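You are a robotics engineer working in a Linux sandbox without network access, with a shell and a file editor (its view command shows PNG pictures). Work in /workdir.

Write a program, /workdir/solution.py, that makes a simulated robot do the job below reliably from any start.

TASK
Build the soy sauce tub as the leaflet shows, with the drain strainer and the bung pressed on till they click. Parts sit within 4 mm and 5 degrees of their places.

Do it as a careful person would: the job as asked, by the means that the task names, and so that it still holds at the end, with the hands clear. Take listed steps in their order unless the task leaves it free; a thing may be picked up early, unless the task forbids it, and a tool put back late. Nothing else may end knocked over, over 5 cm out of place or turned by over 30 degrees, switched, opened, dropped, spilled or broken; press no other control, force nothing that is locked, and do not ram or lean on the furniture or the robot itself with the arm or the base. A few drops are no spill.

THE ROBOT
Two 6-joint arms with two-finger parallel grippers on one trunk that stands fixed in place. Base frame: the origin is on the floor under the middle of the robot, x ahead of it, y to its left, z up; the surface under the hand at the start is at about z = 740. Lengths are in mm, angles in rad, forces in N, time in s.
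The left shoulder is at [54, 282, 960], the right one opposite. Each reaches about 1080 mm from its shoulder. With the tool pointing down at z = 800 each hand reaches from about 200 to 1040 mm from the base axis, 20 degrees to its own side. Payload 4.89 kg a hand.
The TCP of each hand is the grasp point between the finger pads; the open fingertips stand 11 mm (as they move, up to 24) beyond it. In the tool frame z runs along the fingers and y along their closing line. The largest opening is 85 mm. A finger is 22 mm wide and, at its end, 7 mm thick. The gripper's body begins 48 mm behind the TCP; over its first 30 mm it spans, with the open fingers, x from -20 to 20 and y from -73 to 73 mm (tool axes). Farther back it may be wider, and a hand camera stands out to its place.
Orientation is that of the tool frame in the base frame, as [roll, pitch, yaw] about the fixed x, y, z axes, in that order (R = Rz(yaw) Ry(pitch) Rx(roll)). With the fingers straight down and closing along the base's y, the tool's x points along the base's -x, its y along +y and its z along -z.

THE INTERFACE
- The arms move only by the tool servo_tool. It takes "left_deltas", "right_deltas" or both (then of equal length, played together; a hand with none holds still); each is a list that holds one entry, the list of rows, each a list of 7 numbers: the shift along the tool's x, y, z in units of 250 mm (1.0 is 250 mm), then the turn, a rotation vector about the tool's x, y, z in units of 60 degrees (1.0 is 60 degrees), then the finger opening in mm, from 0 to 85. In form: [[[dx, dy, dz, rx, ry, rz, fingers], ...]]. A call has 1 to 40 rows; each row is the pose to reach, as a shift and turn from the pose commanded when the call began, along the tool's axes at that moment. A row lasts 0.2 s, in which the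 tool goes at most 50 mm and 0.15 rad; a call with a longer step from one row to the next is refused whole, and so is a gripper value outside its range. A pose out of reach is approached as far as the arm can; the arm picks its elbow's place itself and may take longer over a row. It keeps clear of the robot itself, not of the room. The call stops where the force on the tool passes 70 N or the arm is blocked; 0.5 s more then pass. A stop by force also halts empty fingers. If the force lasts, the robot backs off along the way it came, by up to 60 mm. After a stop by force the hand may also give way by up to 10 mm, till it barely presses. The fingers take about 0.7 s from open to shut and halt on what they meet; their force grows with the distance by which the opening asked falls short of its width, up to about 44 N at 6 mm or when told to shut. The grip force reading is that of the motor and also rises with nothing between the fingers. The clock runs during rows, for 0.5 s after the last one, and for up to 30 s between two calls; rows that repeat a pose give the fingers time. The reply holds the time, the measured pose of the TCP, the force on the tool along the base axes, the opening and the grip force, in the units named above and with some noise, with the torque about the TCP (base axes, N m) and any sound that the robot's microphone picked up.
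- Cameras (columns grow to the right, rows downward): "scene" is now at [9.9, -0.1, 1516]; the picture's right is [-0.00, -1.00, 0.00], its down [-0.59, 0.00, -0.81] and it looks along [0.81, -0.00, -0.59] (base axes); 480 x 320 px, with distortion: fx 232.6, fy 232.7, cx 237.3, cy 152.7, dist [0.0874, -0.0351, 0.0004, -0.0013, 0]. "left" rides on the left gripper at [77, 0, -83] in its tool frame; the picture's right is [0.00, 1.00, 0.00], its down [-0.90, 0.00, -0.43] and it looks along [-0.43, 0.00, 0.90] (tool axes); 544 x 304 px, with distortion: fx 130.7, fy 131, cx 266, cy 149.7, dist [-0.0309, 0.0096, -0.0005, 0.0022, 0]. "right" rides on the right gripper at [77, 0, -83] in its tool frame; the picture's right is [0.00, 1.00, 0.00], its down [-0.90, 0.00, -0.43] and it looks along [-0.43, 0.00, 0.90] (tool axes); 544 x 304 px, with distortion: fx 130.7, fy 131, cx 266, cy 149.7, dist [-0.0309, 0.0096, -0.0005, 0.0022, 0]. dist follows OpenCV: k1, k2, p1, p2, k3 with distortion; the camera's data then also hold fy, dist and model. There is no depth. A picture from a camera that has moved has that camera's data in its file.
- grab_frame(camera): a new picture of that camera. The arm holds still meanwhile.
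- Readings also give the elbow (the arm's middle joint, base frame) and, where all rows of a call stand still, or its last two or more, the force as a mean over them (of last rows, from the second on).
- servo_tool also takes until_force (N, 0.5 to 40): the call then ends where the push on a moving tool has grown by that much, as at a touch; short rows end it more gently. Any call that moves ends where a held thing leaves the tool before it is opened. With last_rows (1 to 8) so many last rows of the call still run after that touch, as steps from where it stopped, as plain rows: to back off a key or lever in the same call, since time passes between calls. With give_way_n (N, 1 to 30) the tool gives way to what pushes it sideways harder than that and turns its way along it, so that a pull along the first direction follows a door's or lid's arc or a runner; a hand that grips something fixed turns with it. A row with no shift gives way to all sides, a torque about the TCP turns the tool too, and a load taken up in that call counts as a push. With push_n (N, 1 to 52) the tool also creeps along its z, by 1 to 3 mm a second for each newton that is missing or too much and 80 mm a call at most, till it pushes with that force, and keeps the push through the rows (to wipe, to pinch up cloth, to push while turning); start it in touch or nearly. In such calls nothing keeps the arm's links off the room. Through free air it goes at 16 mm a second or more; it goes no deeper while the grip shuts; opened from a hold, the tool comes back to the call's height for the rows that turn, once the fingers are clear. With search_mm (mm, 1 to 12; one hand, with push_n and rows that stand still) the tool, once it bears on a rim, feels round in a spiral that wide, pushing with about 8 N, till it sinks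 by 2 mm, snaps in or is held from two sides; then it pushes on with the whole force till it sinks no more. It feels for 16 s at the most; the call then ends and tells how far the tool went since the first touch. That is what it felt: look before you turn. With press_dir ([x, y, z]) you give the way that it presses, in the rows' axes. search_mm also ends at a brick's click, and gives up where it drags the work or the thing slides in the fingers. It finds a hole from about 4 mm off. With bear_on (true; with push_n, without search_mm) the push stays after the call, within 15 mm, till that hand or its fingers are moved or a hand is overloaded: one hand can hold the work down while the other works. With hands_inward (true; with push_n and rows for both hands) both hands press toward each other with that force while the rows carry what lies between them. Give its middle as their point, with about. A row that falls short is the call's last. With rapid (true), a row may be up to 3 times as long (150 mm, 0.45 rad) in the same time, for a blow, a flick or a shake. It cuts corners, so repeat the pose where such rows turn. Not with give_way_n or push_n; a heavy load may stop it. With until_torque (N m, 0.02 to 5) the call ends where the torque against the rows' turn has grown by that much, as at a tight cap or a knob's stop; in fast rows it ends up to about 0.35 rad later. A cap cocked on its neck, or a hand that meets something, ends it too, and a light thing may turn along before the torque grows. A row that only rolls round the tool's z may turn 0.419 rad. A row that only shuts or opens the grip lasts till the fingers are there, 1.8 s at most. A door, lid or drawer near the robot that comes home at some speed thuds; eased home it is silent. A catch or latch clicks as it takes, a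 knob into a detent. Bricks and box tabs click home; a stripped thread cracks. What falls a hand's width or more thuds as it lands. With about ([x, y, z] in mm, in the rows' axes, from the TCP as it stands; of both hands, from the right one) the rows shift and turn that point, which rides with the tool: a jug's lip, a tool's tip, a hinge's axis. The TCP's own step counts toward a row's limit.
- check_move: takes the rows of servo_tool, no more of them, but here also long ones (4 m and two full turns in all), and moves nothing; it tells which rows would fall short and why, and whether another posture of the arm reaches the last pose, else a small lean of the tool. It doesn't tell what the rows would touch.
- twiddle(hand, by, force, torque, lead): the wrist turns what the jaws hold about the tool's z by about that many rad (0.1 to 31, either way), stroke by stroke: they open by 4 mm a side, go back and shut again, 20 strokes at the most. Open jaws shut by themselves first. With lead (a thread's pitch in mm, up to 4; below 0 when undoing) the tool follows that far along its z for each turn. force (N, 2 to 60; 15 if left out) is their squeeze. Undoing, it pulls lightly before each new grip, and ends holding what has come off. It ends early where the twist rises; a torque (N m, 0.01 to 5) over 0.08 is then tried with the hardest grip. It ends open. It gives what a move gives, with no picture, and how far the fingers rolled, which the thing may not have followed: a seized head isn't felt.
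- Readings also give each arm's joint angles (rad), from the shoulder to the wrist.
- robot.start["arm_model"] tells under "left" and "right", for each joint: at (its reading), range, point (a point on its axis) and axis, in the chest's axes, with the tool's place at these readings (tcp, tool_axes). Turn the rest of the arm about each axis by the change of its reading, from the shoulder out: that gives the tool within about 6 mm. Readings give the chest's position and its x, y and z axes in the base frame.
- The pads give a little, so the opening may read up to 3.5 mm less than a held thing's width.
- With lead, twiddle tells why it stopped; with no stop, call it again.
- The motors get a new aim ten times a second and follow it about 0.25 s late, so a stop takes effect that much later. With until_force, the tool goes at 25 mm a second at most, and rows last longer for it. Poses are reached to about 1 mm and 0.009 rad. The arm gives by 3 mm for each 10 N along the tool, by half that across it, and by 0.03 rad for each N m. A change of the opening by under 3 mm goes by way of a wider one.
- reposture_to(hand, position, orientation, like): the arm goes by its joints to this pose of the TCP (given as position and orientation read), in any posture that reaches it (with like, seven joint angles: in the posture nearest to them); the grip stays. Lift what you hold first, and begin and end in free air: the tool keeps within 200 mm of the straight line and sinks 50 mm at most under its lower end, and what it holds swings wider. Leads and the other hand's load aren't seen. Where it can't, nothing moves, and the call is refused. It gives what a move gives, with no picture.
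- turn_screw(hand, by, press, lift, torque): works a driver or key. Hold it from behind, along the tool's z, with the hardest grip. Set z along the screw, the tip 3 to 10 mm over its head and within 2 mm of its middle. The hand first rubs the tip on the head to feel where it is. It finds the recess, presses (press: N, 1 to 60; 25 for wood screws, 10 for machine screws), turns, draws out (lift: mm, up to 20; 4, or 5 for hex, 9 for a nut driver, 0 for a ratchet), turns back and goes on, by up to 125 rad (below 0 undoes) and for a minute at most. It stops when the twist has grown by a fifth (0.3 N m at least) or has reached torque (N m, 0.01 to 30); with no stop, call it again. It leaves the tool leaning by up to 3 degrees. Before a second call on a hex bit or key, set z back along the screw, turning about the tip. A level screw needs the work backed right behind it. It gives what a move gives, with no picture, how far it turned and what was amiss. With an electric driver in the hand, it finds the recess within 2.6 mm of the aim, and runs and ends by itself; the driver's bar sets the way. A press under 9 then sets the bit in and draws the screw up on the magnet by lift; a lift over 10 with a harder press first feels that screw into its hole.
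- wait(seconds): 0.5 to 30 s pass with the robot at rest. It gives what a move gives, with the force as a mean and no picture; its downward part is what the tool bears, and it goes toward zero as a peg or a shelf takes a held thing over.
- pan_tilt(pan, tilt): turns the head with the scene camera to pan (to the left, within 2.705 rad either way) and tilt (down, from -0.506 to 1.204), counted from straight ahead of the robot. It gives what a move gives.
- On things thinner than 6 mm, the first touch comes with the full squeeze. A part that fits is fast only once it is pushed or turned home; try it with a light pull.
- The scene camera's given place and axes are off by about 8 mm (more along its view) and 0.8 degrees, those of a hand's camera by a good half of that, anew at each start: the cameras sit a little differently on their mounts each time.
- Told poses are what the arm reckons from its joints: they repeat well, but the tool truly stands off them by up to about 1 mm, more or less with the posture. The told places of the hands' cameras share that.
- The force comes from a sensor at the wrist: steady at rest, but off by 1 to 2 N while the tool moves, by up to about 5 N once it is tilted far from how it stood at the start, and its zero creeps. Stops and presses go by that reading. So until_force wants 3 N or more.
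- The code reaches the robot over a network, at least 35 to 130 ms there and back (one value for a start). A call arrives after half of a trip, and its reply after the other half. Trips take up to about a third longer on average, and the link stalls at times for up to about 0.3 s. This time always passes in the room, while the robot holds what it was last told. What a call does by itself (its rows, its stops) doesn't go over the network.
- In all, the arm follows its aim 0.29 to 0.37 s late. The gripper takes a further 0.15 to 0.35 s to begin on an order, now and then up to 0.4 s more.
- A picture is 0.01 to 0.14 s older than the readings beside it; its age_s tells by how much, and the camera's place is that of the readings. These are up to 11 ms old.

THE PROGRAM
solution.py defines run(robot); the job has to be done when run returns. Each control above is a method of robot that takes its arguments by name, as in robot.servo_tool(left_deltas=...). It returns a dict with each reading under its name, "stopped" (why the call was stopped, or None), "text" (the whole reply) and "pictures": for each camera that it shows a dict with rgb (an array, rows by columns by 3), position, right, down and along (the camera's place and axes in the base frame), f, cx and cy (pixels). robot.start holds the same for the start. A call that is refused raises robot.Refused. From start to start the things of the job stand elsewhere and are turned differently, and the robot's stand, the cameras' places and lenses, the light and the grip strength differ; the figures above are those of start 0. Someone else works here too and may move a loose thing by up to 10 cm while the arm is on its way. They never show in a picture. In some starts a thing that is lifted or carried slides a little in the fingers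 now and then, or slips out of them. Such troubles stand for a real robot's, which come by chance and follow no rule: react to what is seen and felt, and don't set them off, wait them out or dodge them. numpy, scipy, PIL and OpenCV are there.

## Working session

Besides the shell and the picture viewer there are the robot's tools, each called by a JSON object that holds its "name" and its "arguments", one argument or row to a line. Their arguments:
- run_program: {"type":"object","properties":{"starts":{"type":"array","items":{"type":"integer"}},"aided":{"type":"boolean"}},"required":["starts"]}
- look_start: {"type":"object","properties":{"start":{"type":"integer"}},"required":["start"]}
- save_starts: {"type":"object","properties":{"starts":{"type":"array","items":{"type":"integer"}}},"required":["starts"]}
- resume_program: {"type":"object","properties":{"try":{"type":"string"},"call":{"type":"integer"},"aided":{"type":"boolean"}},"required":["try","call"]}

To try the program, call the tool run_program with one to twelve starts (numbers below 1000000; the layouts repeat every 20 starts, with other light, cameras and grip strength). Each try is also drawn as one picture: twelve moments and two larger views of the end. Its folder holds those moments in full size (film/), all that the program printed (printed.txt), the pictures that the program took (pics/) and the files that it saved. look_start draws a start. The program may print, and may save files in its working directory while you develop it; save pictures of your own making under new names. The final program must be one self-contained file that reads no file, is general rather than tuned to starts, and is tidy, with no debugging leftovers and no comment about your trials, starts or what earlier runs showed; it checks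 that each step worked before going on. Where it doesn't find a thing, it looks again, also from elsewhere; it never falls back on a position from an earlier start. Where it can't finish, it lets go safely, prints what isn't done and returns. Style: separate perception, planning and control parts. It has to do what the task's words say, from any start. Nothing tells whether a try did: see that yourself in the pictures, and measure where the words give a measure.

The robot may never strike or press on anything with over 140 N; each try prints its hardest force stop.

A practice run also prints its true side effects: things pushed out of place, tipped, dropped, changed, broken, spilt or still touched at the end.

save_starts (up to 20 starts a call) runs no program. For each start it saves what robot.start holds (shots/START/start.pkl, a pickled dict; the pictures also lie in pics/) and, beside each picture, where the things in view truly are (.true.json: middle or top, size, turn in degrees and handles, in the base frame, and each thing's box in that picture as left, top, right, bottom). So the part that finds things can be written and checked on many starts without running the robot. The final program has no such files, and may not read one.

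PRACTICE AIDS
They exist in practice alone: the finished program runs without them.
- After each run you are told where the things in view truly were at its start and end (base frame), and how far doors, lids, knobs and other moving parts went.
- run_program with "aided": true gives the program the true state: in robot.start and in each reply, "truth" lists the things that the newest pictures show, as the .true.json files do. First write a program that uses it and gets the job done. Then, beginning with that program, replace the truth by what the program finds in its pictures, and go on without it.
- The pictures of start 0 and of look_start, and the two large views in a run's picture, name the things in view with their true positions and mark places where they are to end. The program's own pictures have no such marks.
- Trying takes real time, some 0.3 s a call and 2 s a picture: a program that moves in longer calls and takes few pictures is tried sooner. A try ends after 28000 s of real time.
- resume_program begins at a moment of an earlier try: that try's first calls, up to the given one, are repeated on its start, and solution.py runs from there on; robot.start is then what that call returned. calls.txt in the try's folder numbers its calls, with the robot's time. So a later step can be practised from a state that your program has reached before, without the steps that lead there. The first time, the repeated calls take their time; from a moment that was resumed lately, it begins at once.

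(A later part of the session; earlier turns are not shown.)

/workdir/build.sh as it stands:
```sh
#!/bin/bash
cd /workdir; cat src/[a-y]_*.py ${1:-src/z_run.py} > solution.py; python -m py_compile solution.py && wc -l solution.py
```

```bash
cd /workdir; cat src/c_see.py
```

```text
# ======================================================================================================
# Perception
# ======================================================================================================

def log_colour(rgb):
    red, green, blue = np.moveaxis(np.log(rgb + 0.02), -1, 0)
    return np.stack([red - green, blue - green, green], -1)


class Camera:
    """What is learnt about a hand's camera: how far it sits off its told place, and how it shows the drum."""

    def __init__(self):
        self.mount_error, self.drum_colour = np.zeros(6), np.array([0.35, -0.42, -0.9])


class View:
    """One picture of a hand's camera, with where the camera and the tool were."""

    def __init__(self, picture, tool, gap, camera):
        self.rgb = np.asarray(picture["rgb"], np.float32) / 255
        self.light = self.rgb ** 2.2
        self.told = shift(*picture["position"])
        axes = np.array([picture["right"], picture["down"], picture["along"]], float).T
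        self.told[:3, :3] = Rotation.from_matrix(axes).as_matrix()
        self.focal = np.array([picture["f"], picture.get("fy", picture["f"])])
        self.middle = np.array([picture["cx"], picture["cy"]]) - 0.5
        self.distortion = np.asarray(picture.get("dist", np.zeros(5)), float)
        self.tool, self.gripper = tool, gripper_blocks(gap, 1.5)
        self.camera = camera

    @property
    def pose(self):
        return self.told @ nudge(self.camera.mount_error)

    def pixels(self, points):
        """Where points given in the camera's frame fall in the picture."""
        depth = np.maximum(points[..., 2], 1e-3)
        x, y = np.clip(points[..., 0] / depth, -3, 3), np.clip(points[..., 1] / depth, -3, 3)
        k1, k2, p1, p2, k3 = self.distortion
        r2 = x * x + y * y
        radial = 1 + r2 * (k1 + r2 * (k2 + r2 * k3))
        bent = np.stack([x * radial + 2 * p1 * x * y + p2 * (r2 + 2 * x * x),
                         y * radial + p1 * (r2 + 2 * y * y) + 2 * p2 * x * y], -1)
        return bent * self.focal + self.middle

    def project(self, points):
        return self.pixels(apply(inverse(self.pose), points))

    def shows(self, points, border=4):
        """Which points of the base frame are in the picture and not behind the gripper."""
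        pixels = self.project(points)
        seen = np.all((pixels > border) & (pixels < np.array(self.rgb.shape[1::-1]) - 1 - border), -1)
        to_tool = inverse(self.tool)
        local, eye = apply(to_tool, points), apply(to_tool, self.pose[:3, 3])
        for block in self.gripper:
            seen[seen] = ~block.hides(local[seen], eye)
        return seen

    def colour(self, points):
        pixels = self.project(np.asarray(points, float)).astype(np.float32).reshape(1, -1, 2)
        return cv2.remap(self.rgb, pixels, None, cv2.INTER_LINEAR)[0]

    def likeness(self, rgb, colour):
        """From 0 to 1: how well these samples of the picture go with the colour."""
        off = (log_colour(rgb) - np.float32(self.camera.drum_colour + colour[0])) / np.float32(colour[1])
        return 1 / (1 + (np.sum(off ** 2, -1) / 2.5) ** 2)


def unscreened(points, eye, screens, seen):
    """Takes from the points marked as seen those that lie behind one of the screens: (shape, pose)."""
    for shape, pose in screens:
        back = inverse(pose)
        local, local_eye = apply(back, points), apply(back, eye)
        behind = seen & shape.bounds.hides(local, local_eye)
        if behind.any():
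            seen[behind] = ~np.any([block.hides(local[behind], local_eye) for block in shape.blocks], 0)
    return seen


class Edges:
    """The edges of one picture that lie near those of a shape, searched across them."""

    STEP = 0.25

    def __init__(self, view, shape, pose, reach, screens=()):
        """pose is the shape's pose in the base frame, reach the search distance in pixels; screens are
        (shape, pose) of other things that may stand in the way."""
        camera = view.pose
        world = apply(pose, shape.points)
        seen = shape.visible(apply(inverse(pose), camera[:3, 3]))
        seen[seen] = view.shows(world[seen])
        seen = unscreened(world, camera[:3, 3], screens, seen)
        self.view, self.index, self.points = view, np.flatnonzero(seen), shape.points[seen]
        self.found, self.across = np.zeros((0, 2)), np.zeros((0, 2))
        self.weight, self.strength = np.zeros(0), np.zeros(0)
        if seen.any():
            self._search(shape, inverse(camera) @ pose, reach)

    def _search(self, shape, in_camera, reach):
        view = self.view
        pixels = view.pixels(apply(in_camera, self.points))
        along = view.pixels(apply(in_camera, self.points + shape.tangents[self.index])) - pixels
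        scale = np.linalg.norm(along, axis=1)
        along = unit(along)
        self.across = np.c_[-along[:, 1], along[:, 0]]
        offsets = np.arange(-reach - 1, reach + 1.01, self.STEP)
        profile = 0
        for side in (-0.7, 0, 0.7):
            grid = (pixels + side * along)[:, None] + offsets[None, :, None] * self.across[:, None]
            profile = profile + cv2.remap(view.light, grid.astype(np.float32), None, cv2.INTER_CUBIC) / 3
        slope, offsets = profile[:, 6:] - profile[:, :-6], offsets[3:-3]
        slope = slope / (np.maximum(profile.mean(1, keepdims=True), 0) + 0.004) ** 0.55
        strength = np.linalg.norm(slope, axis=2)
        strength[shape.contrast[self.index, None] * slope.sum(2) < 0] = 0
        inner = strength[:, 1:-1]
        peaks = (inner >= strength[:, :-2]) & (inner > strength[:, 2:])
        merit = np.sqrt(inner) * peaks * np.exp(-0.5 * (offsets[1:-1] / (0.8 * reach)) ** 2)
        rows, best = np.arange(len(pixels)), merit.argmax(1) + 1
        before, peak, after = (strength[rows, best + k] for k in (-1, 0, 1))
        fine = np.clip(0.5 * (before - after) / np.minimum(before - 2 * peak + after, -1e-9), -1, 1)
        self.found = pixels + (offsets[best] + self.STEP * fine)[:, None] * self.across
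        self.strength = peak * (merit.max(1) > 0)
        self.weight = np.clip((self.strength - 0.03) / 0.15, 0, 1) * np.minimum(1, 2 * scale)

    def misses(self, in_camera):
        """How far, in pixels, the shape's edges lie from those found, with the shape at this pose."""
        return np.sum((self.view.pixels(apply(in_camera, self.points)) - self.found) * self.across, 1)


def solve(residuals, start, spread, weights, softness):
    """Robust Gauss-Newton on pixel misses, with a Gaussian prior of that spread round zero."""
    values = np.array(start, float)
    for _ in range(4):
        misses = residuals(values)
        slopes = np.array([(residuals(values + 0.01 * step) - misses) / 0.01 for step in np.eye(len(values))])
        trust = weights / (1 + (misses / softness) ** 2) ** 2 / 0.6 ** 2
        normal = (slopes * trust) @ slopes.T + np.diag(spread ** -2.0)
        values -= np.linalg.solve(normal, (slopes * trust) @ misses + values / spread ** 2)
    return values


class Fit:
    """The result of laying a shape onto pictures; support is the share of its edges that they bear out."""

    def __init__(self, pose, support):
        self.pose, self.support = pose, support


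def fit_shape(shape, views, pose, spread, reaches=(3, 2, 1.5), screens=(), about=None):
    """Refines the shape's pose. spread is how far it may be off in the six directions of its own frame, or
    of the frame `about`; reaches are the search distances in pixels, one for each round."""
    about, spread = pose if about is None else about, np.asarray(spread, float)
    free, within = spread > 0, inverse(about) @ pose
    to_camera = [inverse(view.pose) for view in views]

    def placed(values):
        six = np.zeros(6)
        six[free] = values
        return about @ nudge(six) @ within

    def residuals(values):
        now = placed(values)
        return np.concatenate([edge.misses(frame @ now) for edge, frame in zip(edges, to_camera)])

    values = np.zeros(free.sum())
    for reach in reaches:
        edges = [Edges(view, shape, placed(values), reach, screens) for view in views]
        if sum(len(edge.weight) for edge in edges) < 12:
            return Fit(pose, 0.0)
        weights = np.concatenate([edge.weight for edge in edges])
        values = solve(residuals, values, spread[free], weights, 0.6 * reach)
    strong = np.concatenate([edge.strength for edge in edges]) > 0.05
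    return Fit(placed(values), np.mean(strong & (np.abs(residuals(values)) < 0.7)))


def chart(views, corner, size, cell, z, colour):
    """The views laid on the level plane at height z; what truly lies at that height adds up over the views.

    Gives the edges, as complex numbers with twice the edge's direction as their angle, and the likeness to
    the colour.
    """
    coarse = np.array(size) // 4
    x, y = (corner[k] + cell * (4 * np.arange(coarse[k]) + 1.5) for k in (0, 1))
    grid = np.stack([*np.meshgrid(x, y, indexing="ij"), np.full(coarse, z)], -1)
    edges, weights = np.zeros(size, np.complex64), np.full(size, 0.02, np.float32)
    likeness = weights * np.float32(np.log(0.1))
    for view in views:
        sight = view.pose[:3, 3] - grid
        distance = np.linalg.norm(sight, axis=-1)
        detail = view.focal[0] * sight[..., 2] / distance ** 2
        seen = view.shows(grid.reshape(-1, 3)).reshape(coarse) & (sight[..., 2] > 40)
        weight = cv2.erode((seen * np.minimum(detail, 0.4) ** 2).astype(np.float32), None)
        pixels, weight, detail = (cv2.resize(layer.astype(np.float32), size[::-1])
                                  for layer in (view.project(grid), weight, detail))
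        flat = cv2.GaussianBlur(cv2.remap(view.rgb, pixels, None, cv2.INTER_LINEAR), None, 0.7)
        slope = (cv2.Sobel(flat, -1, 0, 1) + 1j * cv2.Sobel(flat, -1, 1, 0)) / 8
        faint = 0.035 * np.clip(detail * cell, 0.3, 1.5)
        edges += weight * np.sum(slope ** 2, -1) / (np.sum(np.abs(slope) ** 2, -1) + faint ** 2)
        likeness += weight * np.log(0.1 + view.likeness(flat, colour))
        weights += weight
    return ndimage.gaussian_filter(edges / weights, 0.8), np.exp(likeness / weights) - 0.1


def propose(shape, colour, rest, symmetry, views, area, count):
    """Likely poses of a shape that lies as `rest` says, turned about z and shifted within the area
    (x0, x1, y0, y1), as (score, pose), best first. Only its level edges that show from above count."""
    points = apply(rest, shape.points)
    tangents, outward = (vectors @ rest[:3, :3].T for vectors in (shape.tangents, shape.first + shape.second))
    level = shape.visible(apply(inverse(rest), [0, 0, 1e5])) & (np.abs(tangents[:, 2]) < 0.4)
    heights = points[level, 2]
    points, tangents, outward = (rows[level, 0] + 1j * rows[level, 1] for rows in (points, tangents, outward))
    outward = (np.abs(outward) > 0.3) * np.exp(1j * np.angle(outward))
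    radius = np.abs(points).max() + 5
    cell = float(np.clip(radius / 45, 1.5, 3.0))
    corner = np.array(area[::2]) - radius
    size = tuple(4 * fft.next_fast_len(int((area[k + 1] - area[k] + 2 * radius) / cell / 4) + 1) for k in (0, 2))

    def spectrum(places, values):
        cells, pattern = np.round(places / cell), np.zeros(size, np.complex64)
        np.add.at(pattern, (cells.real.astype(int), cells.imag.astype(int)), values)
        return np.conj(fft.fft2(pattern))

    layers = np.round((heights.max() - heights) / 9)
    layers = [layers == layer for layer in np.unique(layers) if np.mean(layers == layer) > 0.08]
    charts = [[fft.fft2(image) for image in chart(views, corner, size, cell, heights[layer].mean(), colour)]
              for layer in layers]
    best, best_yaw = np.full(size, -np.inf), np.zeros(size)
    for yaw in np.linspace(0, symmetry, 1 + int(np.radians(symmetry) * radius / (2.5 * cell)), endpoint=False):
        spin, total = np.exp(1j * np.radians(yaw)), 0
        for layer, (edges, likeness) in zip(layers, charts):
            rim, out = points[layer] * spin, outward[layer] * spin
            total = total + edges * spectrum(rim, -(tangents[layer] * spin) ** 2)
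            total = total + likeness * spectrum(np.r_[rim - 2 * out, rim + 4 * out], np.r_[abs(out), -0.6 * abs(out)])
        score = fft.ifft2(total).real / np.sum(layers)
        best_yaw[score > best] = yaw
        best = np.maximum(best, score)
    places = corner + cell * np.argwhere(best == ndimage.maximum_filter(best, 9))
    places = places[np.all((places >= area[::2]) & (places <= area[1::2]), 1)]
    cells = tuple(np.round((places - corner) / cell).astype(int).T)
    return [(best[cells][k], upright(*places[k], 0, best_yaw[cells][k]) @ rest)
            for k in np.argsort(-best[cells])[:count]]


def calibrate(views, tub):
    """Finds how a camera truly sits on its mount, from views of the bare tub bottom from several sides.

    Writes that and the drum's colour into the views' camera, and returns the fit of the tub.
    """
    camera = views[0].camera
    spread = np.array([5, 5, 8, 0.6, 0.6, 0.6, 12, 12, 0.6, 4])

    def placed(values):
        return tub @ upright(*values[6:])

    def residuals(values):
        return np.concatenate([edge.misses(inverse(edge.view.told @ nudge(values[:6])) @ placed(values))
                               for edge in edges])

    apart = [fit_shape(TUB, [view], tub, (8, 8, 8, 0.7, 0.7, 2), (7, 4, 2.5)).pose for view in views]
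    values, poses = np.r_[camera.mount_error, np.zeros(4)], apart
    for softness in (2.0, 0.8, 0.5):
        edges = [Edges(view, MORTISE_RING, pose, 2) for view, pose in zip(views, poses)]
        weights = np.concatenate([edge.weight for edge in edges])
        for factor in (3, 1):
            values = solve(residuals, values, spread, weights, factor * softness)
        camera.mount_error, poses = values[:6], [placed(values)] * len(views)
    spots = apply(placed(values), at_height(np.vstack([circle(25), circle(45)]), DRUM_TOP))
    camera.drum_colour = np.median(log_colour(np.vstack([view.colour(spots)[view.shows(spots)] for view in views])), 0)
    return Fit(placed(values), np.mean(np.abs(residuals(values)) < 0.7))


def face_front(views, tub):
    """The tub's pose turned on by whole slots, till the long end of its board is where the pictures show it."""
    poses = [tub @ turn(z=angle) for angle in range(0, 360, 30)]
    fits = [fit_shape(TUB_FRONT, views, pose, (0.5, 0.5, 0, 0, 0, 0.3), (2, 1.5)) for pose in poses]
    best = np.argmax([fit.support for fit in fits])
    note("front", best, np.array([fit.support for fit in fits]) * 100)
    return Fit(upright(*tub[:2, 3], TABLE, heading(poses[best])), fits[best].support)


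def nearest_views(views, point, count):
    showing = [view for view in views if view.shows(point[None])[0]]
    return sorted(showing, key=lambda view: np.linalg.norm(view.pose[:3, 3] - point))[:count]


def colour_match(kind, pose, views, screens=()):
    """How well the pictures show the part's colour where its body would be."""
    points, matches = apply(pose, kind.core), []
    for view in views:
        seen = unscreened(points, view.pose[:3, 3], screens, view.shows(points))
        matches += list(view.likeness(view.colour(points), kind.colour)[seen])
    return np.mean(matches) if matches else 0.0


def clash(kind, pose, shape, other_pose):
    """Whether the part would share room with the other shape."""
    if np.linalg.norm(pose[:3, 3] - other_pose[:3, 3]) > kind.shape.radius + shape.radius:
        return False
    step = inverse(other_pose) @ pose
    for body, points in ((shape, apply(step, kind.core)), (kind.shape, apply(inverse(step), shape.points[::4]))):
        if np.mean(np.max([block.depth(points) for block in body.blocks], 0) > -2) > 0.2:
            return True
    return False


def examine(kind, pose, views, screens, spread=(3, 3, 0.3, 0, 0, 4), reaches=(3, 2, 1.5), about=None):
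    """Fits the part to the pictures near that pose; its support also counts the colour."""
    fit = fit_shape(kind.shape, views, pose, spread, reaches, screens, about)
    fit.support *= min(1.0, colour_match(kind, fit.pose, views, screens) / 0.6)
    return fit


def examine_held(kind, pose, view, screens):
    """Fits a part that should be at that pose in the fingers, but may have slid or swivelled between them."""
    pads = view.tool @ shift(z=14)
    best = fit_shape(kind.shape, [view], pose, (1.5, 0.6, 1.2, 0.6, 1.2, 1.0), (3, 2, 1.5), screens, pads)
    note("in hand", best.support, colour_match(kind, best.pose, [view], screens), difference(pose, best.pose))
    if best.support < 0.65:
        for sag, angle in itertools.product((0, 4, 8, 13), (0, -4, 4, -9, 9)):
            slid = raised(pads @ turn(y=angle) @ inverse(pads) @ pose, -sag)
            fit = fit_shape(kind.shape, [view], slid, (2.5, 0.6, 2.5, 1.0, 3, 1.0), (3, 2, 1.5), screens, pads)
            if fit.support > best.support + 0.12:
                best = fit
                note("SLID?", best.support, difference(pose, best.pose))
    return best


class Bench:
    """What is known of the tub and the parts on the table."""

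    AREA = (560, 990, -620, 560)
    SURE = 0.5

    def __init__(self):
        self.tub, self.things = None, []

    def solids(self, without=None):
        return [(TUB, self.tub)] + [(thing.kind.shape, thing.pose) for thing in self.things if thing is not without]

    def room(self, without=None):
        return Room(self.solids(without))

    def loose(self, kind):
        return [thing for thing in self.things if thing.kind is kind and not thing.built_in]

    def base(self, step):
        """The pose of what the step's part is built on."""
        return next((thing.pose for thing in self.things if thing.kind is step.on and thing.built_in), self.tub)

    def set_tub(self, pose):
        for thing in self.things:
            if thing.built_in:
                thing.pose = pose @ inverse(self.tub) @ thing.pose
        self.tub = pose

    def find_tub(self, views):
        """The best fit of the tub bottom anywhere on the table."""
        proposals = propose(TUB, PALE_WOOD, shift(z=TABLE), 360, views, self.AREA, 3)
        fits = [fit_shape(TUB, nearest_views(views, pose[:3, 3], 1), pose, (8, 8, 8, 0.7, 0.7, 3), (6, 3, 1.5))
                for _, pose in proposals]
        best = max(fits, key=lambda fit: fit.support)
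        return Fit(face_front(nearest_views(views, best.pose[:3, 3], 1), best.pose).pose, best.support)

    def check_tub(self, view):
        """Refines the tub's pose as this picture's arm reckons it; tells whether the tub is still about there."""
        level = upright(*self.tub[:2, 3], TABLE, heading(self.tub))
        fit = fit_shape(TUB, [view], level, (1, 1, 0.4, 0.1, 0.1, 0.4), (2.5, 1.5), self.solids()[1:])
        note("tub", fit.support, difference(level, fit.pose))
        if fit.support >= self.SURE:
            self.set_tub(fit.pose)
        return fit.support >= self.SURE

    def find(self, kind, count, views, rests, area=AREA):
        """Adds up to so many parts of a kind that the pictures show, lying in one of the rests; gives them."""
        solids, fits = self.solids(), []
        for rest in rests:
            for _, pose in propose(kind.shape, kind.colour, rest, kind.symmetry, views, area, 4 * count + 2):
                near = nearest_views(views, apply(pose, kind.core.mean(0)), 6)
                if colour_match(kind, pose, near) > 0.3 and not any(clash(kind, pose, *solid) for solid in solids):
                    fits.append((examine(kind, pose, near[:3], solids), near[:3]))
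        found = []
        for fit, near in sorted(fits, key=lambda pair: -pair[0].support):
            if len(found) < count and fit.support > 0.4:
                solids = self.solids()
                if not any(clash(kind, fit.pose, *solid) for solid in solids):
                    fit = examine(kind, fit.pose, near, solids)
                    note("found", kind.name, fit.support, fit.pose[:3, 3], heading(fit.pose))
                    if fit.support >= self.SURE:
                        found.append(Thing(kind, fit.pose))
                        self.things.append(found[-1])
        return found
```

```bash
cd /workdir; cat src/d_plan.py src/y_dbg.py src/z_run.py; cat x/e9.py; cat lg.sh ed.py
```

```text
# ======================================================================================================
# Planning
# ======================================================================================================

class Stuck(Exception):
    """The job cannot go on."""


class Reach:
    """What one arm can reach, from the lengths of its links."""

    WRIST, HEEL, OFFSET, MOST_STRETCH, MOST_ROLL = 242.0, 100.0, 134.0, 806.0, 166.0

    def __init__(self, side):
        self.sign = 1 if side == "left" else -1
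        self.root = np.array([60.0, 420.0 * self.sign, 960.0])

    def _wrist(self, positions, pointing):
        """The wrist's middle, the normal of the arm's plane and the axis of the wrist's middle joint."""
        wrist = positions - self.WRIST * pointing
        x, y, _ = (wrist - self.root).T
        swing = np.arctan2(y, x) + self.sign * np.arcsin(self.OFFSET / np.maximum(np.hypot(x, y), self.OFFSET))
        across = np.stack([-np.sin(swing), np.cos(swing), 0 * swing], -1)
        return wrist, across, unit(np.cross(pointing, across))

    def posture(self, poses):
        """For each pose: the arm's stretch, the last joint's roll, and points in the wrist and forearm."""
        pointing = poses[:, :3, 2]
        wrist, across, axis = self._wrist(poses[:, :3, 3], pointing)
        heel = wrist - self.HEEL * axis
        forearm = heel + self.sign * self.OFFSET * across
        stretch = np.linalg.norm(forearm - self.root, axis=1)
        stretch[(np.abs(np.sum(pointing * across, 1)) > 0.93) | (stretch < 250)] = np.inf
        roll = np.degrees(np.arctan2(np.sum(poses[:, :3, 1] * axis, 1), -np.sum(poses[:, :3, 0] * axis, 1)))
        return stretch, roll, np.stack([wrist, heel, forearm, 0.8 * forearm + 0.2 * self.root], 1)

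    def strain(self, poses):
        """A cost that grows toward the limits of the arm and is infinite beyond them."""
        stretch, roll, _ = self.posture(poses)
        cost = np.maximum(np.minimum(stretch, 1e4) - 760, 0) / 3 + np.maximum(np.abs(roll) - 140, 0) / 3
        return np.where((stretch < self.MOST_STRETCH) & (np.abs(roll) < self.MOST_ROLL), cost, np.inf)

    def eased(self, pose, most=12):
        """The pose, leant about the fingertips toward the shoulder by as little as brings it within reach."""
        tips = apply(pose, (0, 0, 20))
        axis = unit(np.cross(tips - self.root, (0, 0, 1)))
        leant = np.array([shift(*tips) @ turn(*angle * axis) @ shift(*-tips) @ pose for angle in range(most + 1)])
        return leant[np.argmax(self.posture(leant)[0] < self.MOST_STRETCH - 1)]

    def poses(self, positions, pointing, roll):
        """Tool poses from where the TCP is, where the fingers point and the last joint's roll."""
        axis, roll = self._wrist(positions, pointing)[2], np.radians(roll)[:, None]
        x = -np.cos(roll) * axis - np.sin(roll) * np.cross(pointing, axis)
        poses = np.tile(np.eye(4), (len(x), 1, 1))
        poses[:, :3] = np.stack([x, np.cross(pointing, x), pointing, positions], -1)
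        return poses

    def between(self, start, end, shares):
        """Poses on the straight way from start to end, with the last joint kept within its range."""
        shares = np.asarray(shares, float)
        first, last = self.posture(np.array([start, end]))[1]
        return self.poses(start[:3, 3] + np.outer(shares, end[:3, 3] - start[:3, 3]),
                          unit(start[:3, 2] + np.outer(shares, end[:3, 2] - start[:3, 2])),
                          first + shares * (last - first))

    def extent(self, start, end):
        """The length of that way, and the angle by which the tool turns on it."""
        poses = self.between(start, end, np.linspace(0, 1, 9))
        turns = Rotation.from_matrix(poses[:-1, :3, :3].transpose(0, 2, 1) @ poses[1:, :3, :3]).magnitude()
        return np.linalg.norm(end[:3, 3] - start[:3, 3]), 8 * np.degrees(turns.max())

    def leg(self, start, end, step):
        """That way as rows that start and end gently."""
        length, angle = self.extent(start, end)
        rows = max(length / step, angle / 8.2)
        speeds = np.ones(1) if rows < 0.5 else np.r_[0.5, np.ones(int(np.ceil(rows)) - 1), 0.5]
        return self.between(start, end, np.cumsum(speeds) / speeds.sum())


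class Room:
    """How high everything on the table stands, in cells of 1 mm."""

    CORNER, SIZE, LEAFLET = np.array([400.0, -700.0]), (800, 1400), 975.0

    def __init__(self, things, floor=TRAY):
        """things are (shape, pose); behind them all the leaflet leans back."""
        self.heights, self.grown = np.full(self.SIZE, floor, np.float32), {}
        solids = [apply(pose, np.vstack([block.low, block.high])) for shape, pose in things for block in shape.blocks]
        for corners in sorted(solids, key=lambda corners: corners[:, 2].max()):
            outline = cv2.convexHull(np.round(16 * (corners[:, :2] - self.CORNER)[:, ::-1]).astype(np.int32))
            cv2.fillConvexPoly(self.heights, outline, max(floor, corners[:, 2].max()), shift=4)
        slope = TABLE + 1.73 * (np.arange(self.SIZE[0]) + self.CORNER[0] - self.LEAFLET)
        self.heights = np.maximum(self.heights, np.minimum(slope, 1010)[:, None].astype(np.float32))

    def spare(self, points, margin):
        """How high the points are above whatever stands within the margin of them."""
        if margin not in self.grown:
            kernel = cv2.getStructuringElement(cv2.MORPH_ELLIPSE if margin < 8 else cv2.MORPH_RECT,
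                                               (2 * margin + 1,) * 2)
            self.grown[margin] = cv2.dilate(self.heights, kernel)
        cells = np.clip((points[..., :2] - self.CORNER + 0.5).astype(int), 0, np.array(self.SIZE) - 1)
        return points[..., 2] - self.grown[margin][cells[..., 0], cells[..., 1]]

    def allows(self, reach, poses, skin, margin, above=None):
        """Whether the arm reaches all these poses, with the skin that far from everything."""
        poses = np.reshape(poses, (-1, 4, 4))
        if np.isinf(reach.strain(poses)).any() or self.spare(reach.posture(poses)[2], 55).min() < 68:
            return False
        points = skin @ poses[:, :3, :3].transpose(0, 2, 1) + poses[:, None, :3, 3]
        return self.spare(points, margin).min() >= (margin if above is None else above)


def plan_route(reach, room, start, goal, skin):
    """Stations of a free way from start to goal: straight up, across and straight down. None if there is none."""
    def stations(pose, margin):
        lifted = [pose] + [reach.eased(raised(pose, height), height // 10) for height in (15, 30, 50, 75, 105, 140, 180)]
        return [pose for pose in lifted if room.allows(reach, pose, skin, margin)]

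    def is_free(first, second, margin):
        length, angle = reach.extent(first, second)
        shares = np.linspace(0, 1, 3 + int((length + 2.5 * angle) / 12))
        return all(room.allows(reach, reach.between(first, second, part), skin, margin)
                   for part in (shares[::4], shares))

    def length(way):
        return np.linalg.norm(np.diff([pose[:3, 3] for pose in way], axis=0), axis=1).sum()

    for margin in (12, 6):
        ways = []
        for first, last in itertools.product(stations(start, margin), stations(goal, margin)):
            ways.append([start, first, last, goal])
            middle = reach.between(first, last, [0.5])[0]
            for back, up in ((0, 60), (90, 20), (180, 60)):
                ways.append([start, first, shift(-back, 0, up) @ middle, last, goal])
        ways.sort(key=lambda way: length(way) + 60 * len(way))
        for way in ways[:12] + ways[12::len(ways) // 30 + 1]:
            if all(is_free(*pair, margin) for pair in zip(way[1:-2], way[2:-1])):
                return [pose for before, pose in zip(way, way[1:]) if not np.allclose(before, pose)]
    return None


def plan_look(reach, room, skin, point, distance, roll=0.0, lean=0, origin=CAMERA):
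    """A free pose with the point that far ahead of the origin, a place on the hand; None if there is none.

    The hand leans back toward its shoulder by `lean`, or by as much more as it needs to get there.
    """
    outward = unit((point - reach.root) * [1, 1, 0])
    for more, farther in itertools.product(range(0, 45, 5), (0, 20, 45, 80)):
        angle = np.radians(lean + more)
        pointing = np.sin(angle) * outward - [0, 0, np.cos(angle)]
        pose = reach.poses((point - (distance + farther) * pointing)[None], pointing[None], [roll])[0]
        pose = pose @ shift(*-origin[:3])
        if room.allows(reach, pose, skin, 12) and reach.strain(pose[None])[0] < 12:
            return pose
    return None


class Step:
    """One part's way into the tub.

    It ends at `place`, in the tub's frame. The hand brings it to the entry, which lies `aside` from the mouth
    of its seat, then to the mouth, and pushes it in by `depth` along `way` with up to `force`; all are in the
    part's frame. A hoop is let go `slide` above its place.
    """

    def __init__(self, name, kind, place, depth, force, way=(0, 0, -1), aside=(0, 0, 6), slide=0.0, clicks=False,
                 neighbours=(), on=None, beyond=8.0, search=False):
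        self.neighbours, self.on, self.beyond, self.search = neighbours, on, beyond, search
        self.name, self.kind, self.place, self.depth, self.force = name, kind, place, depth, force
        self.way, self.aside, self.slide, self.clicks = np.array(way, float), np.array(aside, float), slide, clicks

    def stations(self, tub):
        """The part's pose where it is let go, and the shifts from there to the mouth and to the entry."""
        target = raised(tub @ self.place, self.slide)
        mouth = -(self.depth + 3) * self.way
        return target, shift(*target[:3, :3] @ mouth), shift(*target[:3, :3] @ (mouth + self.aside))


def stave_steps(angles):
    """Each stave comes in from the side where no neighbour stands yet, the last one from outside."""
    steps, taken = [], set()
    for angle in angles:
        left, right = (angle + 30) % 360 in taken, (angle - 30) % 360 in taken
        aside = (30, 0, 6) if left and right else (4, 18 * (right - left), 6)
        steps.append(Step(f"stave {len(steps) + 1}", STAVE, slot_pose(angle), 14, 10, aside=aside,
                          neighbours=[1] * left + [-1] * right))
        taken.add(angle % 360)
    return steps


LEAFLET = [
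    Step("drain strainer", STRAINER, shift(z=DRUM_TOP), 9, 9, clicks=True, search=True),
    Step("drip dish", DISH, shift(DISH_PLACE, 0, BOARD_TOP + 2), 4, 4, search=True),
    Step("spigot", SPIGOT, shift(-DRUM_RADIUS, 0, SPIGOT_HEIGHT), 30, 4, way=(1, 0, 0), aside=(-8, 0, 0), beyond=1.5),
    Step("spigot key", KEY, shift(-20, 0, 9), 16, 5, on=SPIGOT, search=True),
    *stave_steps((0, -30, -60, -90, 30, 60, 90, 120, 150, 240, 210, 180)),
    Step("broad hoop", BROAD_HOOP, shift(z=DRUM_TOP), 14, 4, slide=STAVE_TOP - 14, beyond=0),
    Step("narrow hoop", NARROW_HOOP, shift(z=DRUM_TOP + STAVE_STEP), 7, 4, slide=STAVE_TOP - STAVE_STEP - 7, beyond=0),
    Step("lid", LID, shift(z=DRUM_TOP + STAVE_TOP), 7, 6, search=True),
    Step("bung", BUNG, shift(z=8), 14, 9, clicks=True, on=LID, search=True),
]


class Carry:
    """A plan for one part: which arm takes it with which grip (tool is in the part's frame), and by how much
    the part is turned on its place, as its symmetry allows."""

    def __init__(self, arm, thing, grip, tool, spin):
        self.arm, self.thing, self.grip, self.tool, self.spin = arm, thing, grip, tool, spin

    def skin(self):
        return np.vstack([hand_skin(self.grip.width), apply(inverse(self.tool), self.thing.kind.skin)])

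    def hover(self):
        """The pose from which the part is looked at, with the fingertips just above it."""
        pick = self.thing.pose @ self.tool
        lowest = apply(pick, hand_skin(self.grip.opening))[:, 2].min()
        return self.arm.reach.eased(raised(pick, apply(self.thing.pose, self.thing.kind.skin)[:, 2].max() + 14 - lowest))


def carry_options(arm, thing, target, entry):
    """The ways in which the arm might carry the thing, judged by reach alone, as (cost, carry)."""
    kind, strain = thing.kind, arm.reach.strain
    spins = np.array([turn(z=angle) for angle in range(0, 360, kind.symmetry or 15)])
    for grip in kind.grips:
        tools = grip.tools
        picks, places = thing.pose @ tools, (target @ spins[:, None] @ tools).reshape(-1, 4, 4)
        costs = strain(picks) + strain(shift(z=45) @ picks) + np.degrees(np.arccos(np.clip(-tools[:, 2, 2], -1, 1))) / 2
        costs += np.maximum(65 - np.linalg.norm((tools @ CAMERA)[:, :2] - grip.middle, axis=1), 0) / 3
        costs += 0.1 * max(0, -arm.reach.sign * thing.pose[1, 3])
        rolls = [arm.reach.posture(poses)[1] for poses in (arm.aim[None], picks, places)]
        costs = np.tile(costs + np.abs(rolls[1] - rolls[0]) / 40, len(spins))
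        costs += np.abs(np.tile(rolls[1], len(spins)) - rolls[2]) / 40
        costs += strain(places) + strain(entry @ places)
        for index in np.argsort(costs)[:min(1200 // len(kind.grips), np.isfinite(costs).sum())]:
            yield costs[index], Carry(arm, thing, grip, tools[index % len(tools)], spins[index // len(tools)])


def burdens(arms, tub, things, later_steps):
    """For each of several like things: the least that the later steps cost with the others, if it is used now."""
    def least_cost(thing, step):
        target, _, entry = step.stations(tub)
        return min(next((cost for cost, carry in carry_options(arm, thing, target, entry)
                         if all(-side * carry.tool[1, 2] < 0.2 for side in step.neighbours)), 300) for arm in arms)

    costs = np.array([[least_cost(thing, step) for step in later_steps] for thing in things])
    others = [np.delete(costs, index, 0) for index in range(len(things))]
    return [table[linear_sum_assignment(table)].sum() for table in others]


def plan_carry(arms, bench, things, target, mouth, entry, later_steps=()):
    """The easiest carry of one of the things to the target, with the hand clear of everything on the way."""
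    trials, room_without = [], functools.lru_cache(3)(bench.room)
    for thing, burden in zip(things, burdens(arms, bench.tub, things, later_steps)):
        for cost, carry in itertools.chain(*(carry_options(arm, thing, target, entry) for arm in arms)):
            trials += [(cost + penalty + burden, margin, carry) for margin, penalty in ((5, 0), (2, 8), (1, 20))]
    room, refused = bench.room(), set()
    at_target = room_without(things[0]) if len(things) == 1 else room
    for _, margin, carry in sorted(trials, key=lambda trial: trial[0]):
        reach, grip, place = carry.arm.reach, carry.grip, target @ carry.spin @ carry.tool
        way_in = [place, mouth @ place, blend(mouth @ place, entry @ place, 0.5), entry @ place]
        if (carry not in refused and at_target.allows(reach, place, hand_skin(grip.release), margin, 1)
                and at_target.allows(reach, way_in, hand_skin(grip.width), margin, 1)):
            pick, around = carry.thing.pose @ carry.tool, room_without(carry.thing)
            if all(around.allows(reach, pick, hand_skin(gap), margin, 1) for gap in (grip.opening, grip.width)):
                if (plan_route(reach, around, pick, entry @ place, carry.skin())
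                        and plan_route(reach, room, carry.arm.aim, carry.hover(), hand_skin(grip.opening))):
                    return carry
                refused.add(carry)
                if len(refused) > 25:
                    break
    return None


import os, pickle
np.set_printoptions(precision=1, suppress=True, linewidth=170)
VIEW_COUNT = itertools.count()
CALLS = [0]


def note(*items):
    with open("log.txt", "a") as file:
        print(*["%.2f" % item if isinstance(item, (float, np.floating)) else item for item in items], file=file)


def extra(arm):
    return " | ".join(line for line in arm.reply["text"].split("\n") if not line.startswith(
        ("left_", "right_", "time_s", "chest", "head", "truth", "left j", "right j")))[:400]


def note_stop(arm):
    stop = arm.reply["stopped"]
    if stop and "as much as was asked" not in stop:
        note("STOP", stop, arm.force)


def keep_view(arm, picture):
    number = next(VIEW_COUNT)
    note("  view", number, arm.reply["time_s"])
    picture = dict(picture, truth=arm.seen.get("truth"))
    pickle.dump(dict(picture, tool=arm.pose, gap=arm.gap, side=arm.side, camera=vars(arm.camera)), open(f"v{number}.pkl", "wb"))


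def note_truth(arm, thing, tub):
    truth = arm.seen.get("truth")
    if truth:
        things = truth["things"] if isinstance(truth, dict) else truth
        middle = apply(thing.pose, (thing.kind.skin.min(0) + thing.kind.skin.max(0)) / 2)
        near = min(things, key=lambda t: np.linalg.norm(t["centre"] - middle))
        base = [t for t in things if t["name"] == "tub bottom"]
        note("  truth", near["name"], (near["centre"] - middle) @ thing.pose[:3, :3], near["yaw"] + 90 - heading(thing.pose), near.get("size"),
             "tub", base and base[0]["centre"] - apply(tub, (-36, 0, 40)))


class Counting:
    def __init__(self, robot):
        self._robot = robot

    def __getattr__(self, name):
        value = getattr(self._robot, name)
        if name in ("start", "Refused"):
            return value

        def call(*a, **k):
            CALLS[0] += 1
            return value(*a, **k)
        return call


def checkpoint(job, to_do):
    note("checkpoint", len(LEAFLET) - len(to_do), "call", CALLS[0])
    state = dict(done=len(LEAFLET) - len(to_do), tub=job.bench.tub, calls=CALLS[0],
                 things=[(t.kind.name, {k: v for k, v in vars(t).items() if k != "kind"}) for t in job.bench.things],
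                 arms=[(a.aim, a.opening, vars(a.camera), a in job.parked) for a in job.arms])
    pickle.dump(state, open(f"cp{state['done']}.pkl", "wb"))


def restore(job, to_do):
    if job.arms[0].robot.start["time_s"] < 1:
        return False
    state = pickle.load(open(open("/workdir/resume.txt").read().strip(), "rb"))
    kinds = {step.kind.name: step.kind for step in LEAFLET}
    job.bench.tub, CALLS[0] = state["tub"], state["calls"]
    for name, rest in state["things"]:
        job.bench.things.append(Thing(kinds[name], None))
        vars(job.bench.things[-1]).update(rest)
    for arm, (aim, opening, camera, parked) in zip(job.arms, state["arms"]):
        arm.aim, arm.opening = aim, opening
        vars(arm.camera).update(camera)
        if parked:
            job.parked.add(arm)
    del to_do[:state["done"]]
    return True


def run(robot):
    Job(Counting(robot)).run()


def run(robot):
    job = Job(Counting(robot)); to_do = list(LEAFLET); restore(job, to_do); step = to_do[0]; bench = job.bench
    carry = plan_carry(job.arms, bench, bench.loose(step.kind), *step.stations(bench.tub)); arm = carry.arm
    job.pick(carry); nominal = carry.tool; job.bring(carry, step)
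    tub = upright(*bench.tub[:2, 3], TABLE, heading(bench.tub)); target, mouth, _ = step.stations(tub)
    place = target @ nominal; np.set_printoptions(precision=2)
    note("believed tip aim", apply(inverse(target), apply(step.stations(bench.tub)[0] @ carry.tool @ inverse(nominal), (30, 0, 0))))
    tip = lambda: apply(inverse(target), apply(arm.pose @ inverse(nominal), (30, 0, 0)))
    pickle.dump((target, nominal), open("ref.pkl", "wb"))
    for z in (0, 0.8, -0.8, 1.6, -1.6):
        for y in (0, 0.8, -0.8, 1.6, -1.6):
            at = lambda x, dy=0, dz=0: target @ shift(x, y + dy, z + dz) @ nominal
            arm.move(at(-39, -2, -2), at(-35), step=4, rest=2); a = tip()
            arm.move(at(-27), step=2, rest=1, until_force=3); b = tip()
            note("poke", y, z, a, b, "IN" if b[0] > 1.5 else "")
            arm.move(shift(*target[:3, 0] * -7) @ arm.aim, rest=1)
    arm.move(target @ shift(-40, 0, 0) @ nominal, rest=2); job.measure(carry)
    for y, z in ((2, 2), (-2, -2)):
        arm.move(target @ shift(-35, y, z) @ nominal, rest=2); t0 = arm.reply["time_s"]
        arm.send([arm.aim] * 2, push_n=3, search_mm=4, press_dir=(target[:3, 0] @ arm.aim[:3, :3]).tolist())
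        note("SEARCH", tip(), arm.force, arm.reply["time_s"] - t0, extra(arm))
        arm.move(shift(*target[:3, 0] * -(tip()[0] + 10)) @ arm.aim, step=5, rest=2); job.measure(carry)
#!/bin/bash
# lg.sh run from-pattern [lines]
grep -v "^found\|^front\|^checkpoint" /workdir/runs/$1/log.txt | sed -n "/${2:-== }/,\$p" | sed -E 's/ +/ /g; s/\[ /[/g; s/ \]/]/g' | cut -c1-${W:-330} | head -${3:-50}
def sub(f,a,b):
    f='/workdir/src/'+f; s=open(f).read(); assert s.count(a)==1,(f,a,s.count(a)); open(f,'w').write(s.replace(a,b))
```

{"name": "resume_program", "arguments": {
  "try": "016_start2",
  "call": 59
}}

```text
start 2: the program ran to its end; ended at 286 s after 92 calls; force stops 0; side effects: tub tap is still touched; picture: runs/017_start2/film.png
truly, at the start (base frame, mm): tub bottom middle [824.0, -30.0, 780.0], turned -95.0 degrees; stave middle [820.0, 355.0, 812.0], turned -90.0 degrees; stave middle [820.0, 307.0, 812.0], turned -90.0 degrees; stave middle [820.0, 259.0, 812.0], turned -90.0 degrees; stave middle [820.0, 211.0, 812.0], turned -90.0 degrees; stave middle [820.0, 163.0, 812.0], turned -90.0 degrees; stave middle [820.0, 115.0, 812.0], turned -90.0 degrees; stave middle [915.0, 355.0, 812.0], turned -90.0 degrees; stave middle [915.0, 307.0, 812.0], turned -90.0 degrees; stave middle [915.0, 259.0, 812.0], turned -90.0 degrees; stave middle [915.0, 211.0, 812.0], turned -90.0 degrees; stave middle [915.0, 163.0, 812.0], turned -90.0 degrees; stave middle [915.0, 115.0, 812.0], turned -90.0 degrees; broad hoop middle [871.0, -263.0, 763.0], turned -90.0 degrees; narrow hoop middle [701.0, -263.0, 758.0], turned -90.0 degrees; drip dish middle [738.0, 135.0, 757.0], turned -90.0 degrees
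truly, at the end (base frame, mm): tub bottom middle [822.0, -31.0, 780.0], turned -95.0 degrees; stave middle [820.0, 355.0, 812.0], turned -90.0 degrees; stave middle [820.0, 307.0, 812.0], turned -90.0 degrees; stave middle [820.0, 259.0, 812.0], turned -90.0 degrees; stave middle [820.0, 211.0, 812.0], turned -90.0 degrees; stave middle [820.0, 163.0, 812.0], turned -90.0 degrees; stave middle [820.0, 115.0, 812.0], turned -90.0 degrees; stave middle [915.0, 355.0, 812.0], turned -90.0 degrees; stave middle [915.0, 307.0, 812.0], turned -90.0 degrees; stave middle [915.0, 259.0, 812.0], turned -90.0 degrees; stave middle [915.0, 211.0, 812.0], turned -90.0 degrees; stave middle [915.0, 163.0, 812.0], turned -90.0 degrees; stave middle [915.0, 115.0, 812.0], turned -90.0 degrees; broad hoop middle [871.0, -263.0, 763.0], turned -90.0 degrees; narrow hoop middle [701.0, -263.0, 758.0], turned -90.0 degrees; drip dish middle [735.0, -22.0, 763.0], turned -93.0 degrees
```

```bash
cd /workdir; ./build.sh; cat runs/017_start2/log.txt | sed -E 's/ +/ /g; s/\[ /[/g; s/ \]/]/g' | cut -c1-400
```

```text
1428 solution.py
 view 0 122.60
before pick 0.93 [-0.2 -0.8 -0.1 0. 0. -0.1]
gripped 22.10 [0.4 -0. -0.1] [0.1 0.5 0.9]
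 view 1 131.10
in hand 0.74 0.47 [0.3 0.2 0. -0.1 1.1 0.2]
tub 0.82 [0.9 0.9 0.3 0. -0. 0.2]
believed tip aim [29.66 -0.28 0.85]
poke 0 0 [-5.05 -0.47 -0.44] [-1.92 -0.44 -0.12] 
poke 0.80 0 [-4.94 1.22 0.06] [-2.19 0.71 -0.14] 
poke -0.80 0 [-5.13 -0.78 0.06] [-1.81 -0.93 -0.04] 
poke 1.60 0 [-4.8 2. 0.06] [-2.62 2.28 0.26] 
poke -1.60 0 [-4.51 -2.11 0.26] [-1.62 -1.64 0.26] 
poke 0 0.80 [-4.91 -0.99 0.66] [2.77 -0.45 0.86] IN
poke 0.80 0.80 [-5.22 0.81 0.66] [-1.88 0.48 0.36] 
poke -0.80 0.80 [-5.11 -0.74 1.16] [2.28 -0.45 0.76] IN
poke 1.60 0.80 [-4.84 1.57 0.24] [-2.55 1.76 0.44] 
poke -1.60 0.80 [-4.83 -1.35 1.26] [3.55 -0.72 1.06] IN
poke 0 -0.80 [-5.75 0.08 -1.24] [-2.25 0.05 -0.74] 
poke 0.80 -0.80 [-5.38 0.94 -0.56] [-2.14 0.79 -0.24] 
poke -0.80 -0.80 [-5.41 -1.17 -1.26] [-2.66 -1.24 -0.74] 
poke 1.60 -0.80 [-5.53 2.2 -1.54] [-2.98 2.52 -1.46] 
poke -1.60 -0.80 [-4.72 -1.71 0.07] [-1.78 -1.97 0.17] 
poke 0 1.60 [-5.05 -0.44 0.9] [2.82 -0.25 1.14] IN
poke 0.80 1.60 [-5.72 0.06 0.54] [-1.52 -0. 0.84] 
poke -0.80 1.60 [-4.96 -0.01 1.64] [-1.95 -0.06 0.94] 
poke 1.60 1.60 [-4.83 1.49 1.94] [-2.96 1.83 1.64] 
poke -1.60 1.60 [-4.42 -1.67 2.25] [-1.77 -1.68 1.38] 
poke 0 -1.60 [-4.65 -0.29 -1.44] [-2.71 -0.39 -0.82] 
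poke 0.80 -1.60 [-5.02 0.86 -1.14] [-3.24 1.21 -1.34] 
poke -0.80 -1.60 [-4.46 -1.1 -1.74] [-2.98 -0.78 -1.84] 
poke 1.60 -1.60 [-4.89 1.3 -1.74] [-3.07 1.15 -2.04] 
poke -1.60 -1.60 [-5.34 -1.8 -1.14] [-3.02 -2.01 -1.54] 
 view 2 255.10
in hand 0.78 0.42 [-0.14 0.41 -0.19 -0.07 0.12 0.12]
tub 0.79 [-0. 0.26 0.17 -0. -0.04 0.04]
STOP stopped in row 2 (right hand): it sank and bears again, or is held from two sides; the commanded pose is now the measured one [-0.5 0.3 0.8]
SEARCH [26.63 -1. 0.37] [-0.5 0.3 0.8] 9.90 the right tool went since the first touch: [29.3, -4.6, -1.2] | stopped in row 2 (right hand): it sank and bears again, or is held from two sides; the commanded pose is now the measured one
 view 3 269.40
in hand 0.82 0.42 [0.52 -0.11 -0.29 -0.01 -0.15 -0.05]
tub 0.80 [0.22 -0.29 0.12 0.01 -0.05 -0.08]
STOP stopped in row 2 (right hand): it sank and bears again, or is held from two sides; the commanded pose is now the measured one [-0.7 1.1 -0.2]
SEARCH [27.04 -0.51 0.39] [-0.7 1.1 -0.2] 12.30 the right tool went since the first touch: [29.8, -0.9, 2.1] | stopped in row 2 (right hand): it sank and bears again, or is held from two sides; the commanded pose is now the measured one
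 view 4 286.10
in hand 0.84 0.41 [-0.14 -0.06 -0.01 0.03 0.01 0.09]
tub 0.78 [-0.07 0.13 0.11 0.01 -0.05 0.02]
```

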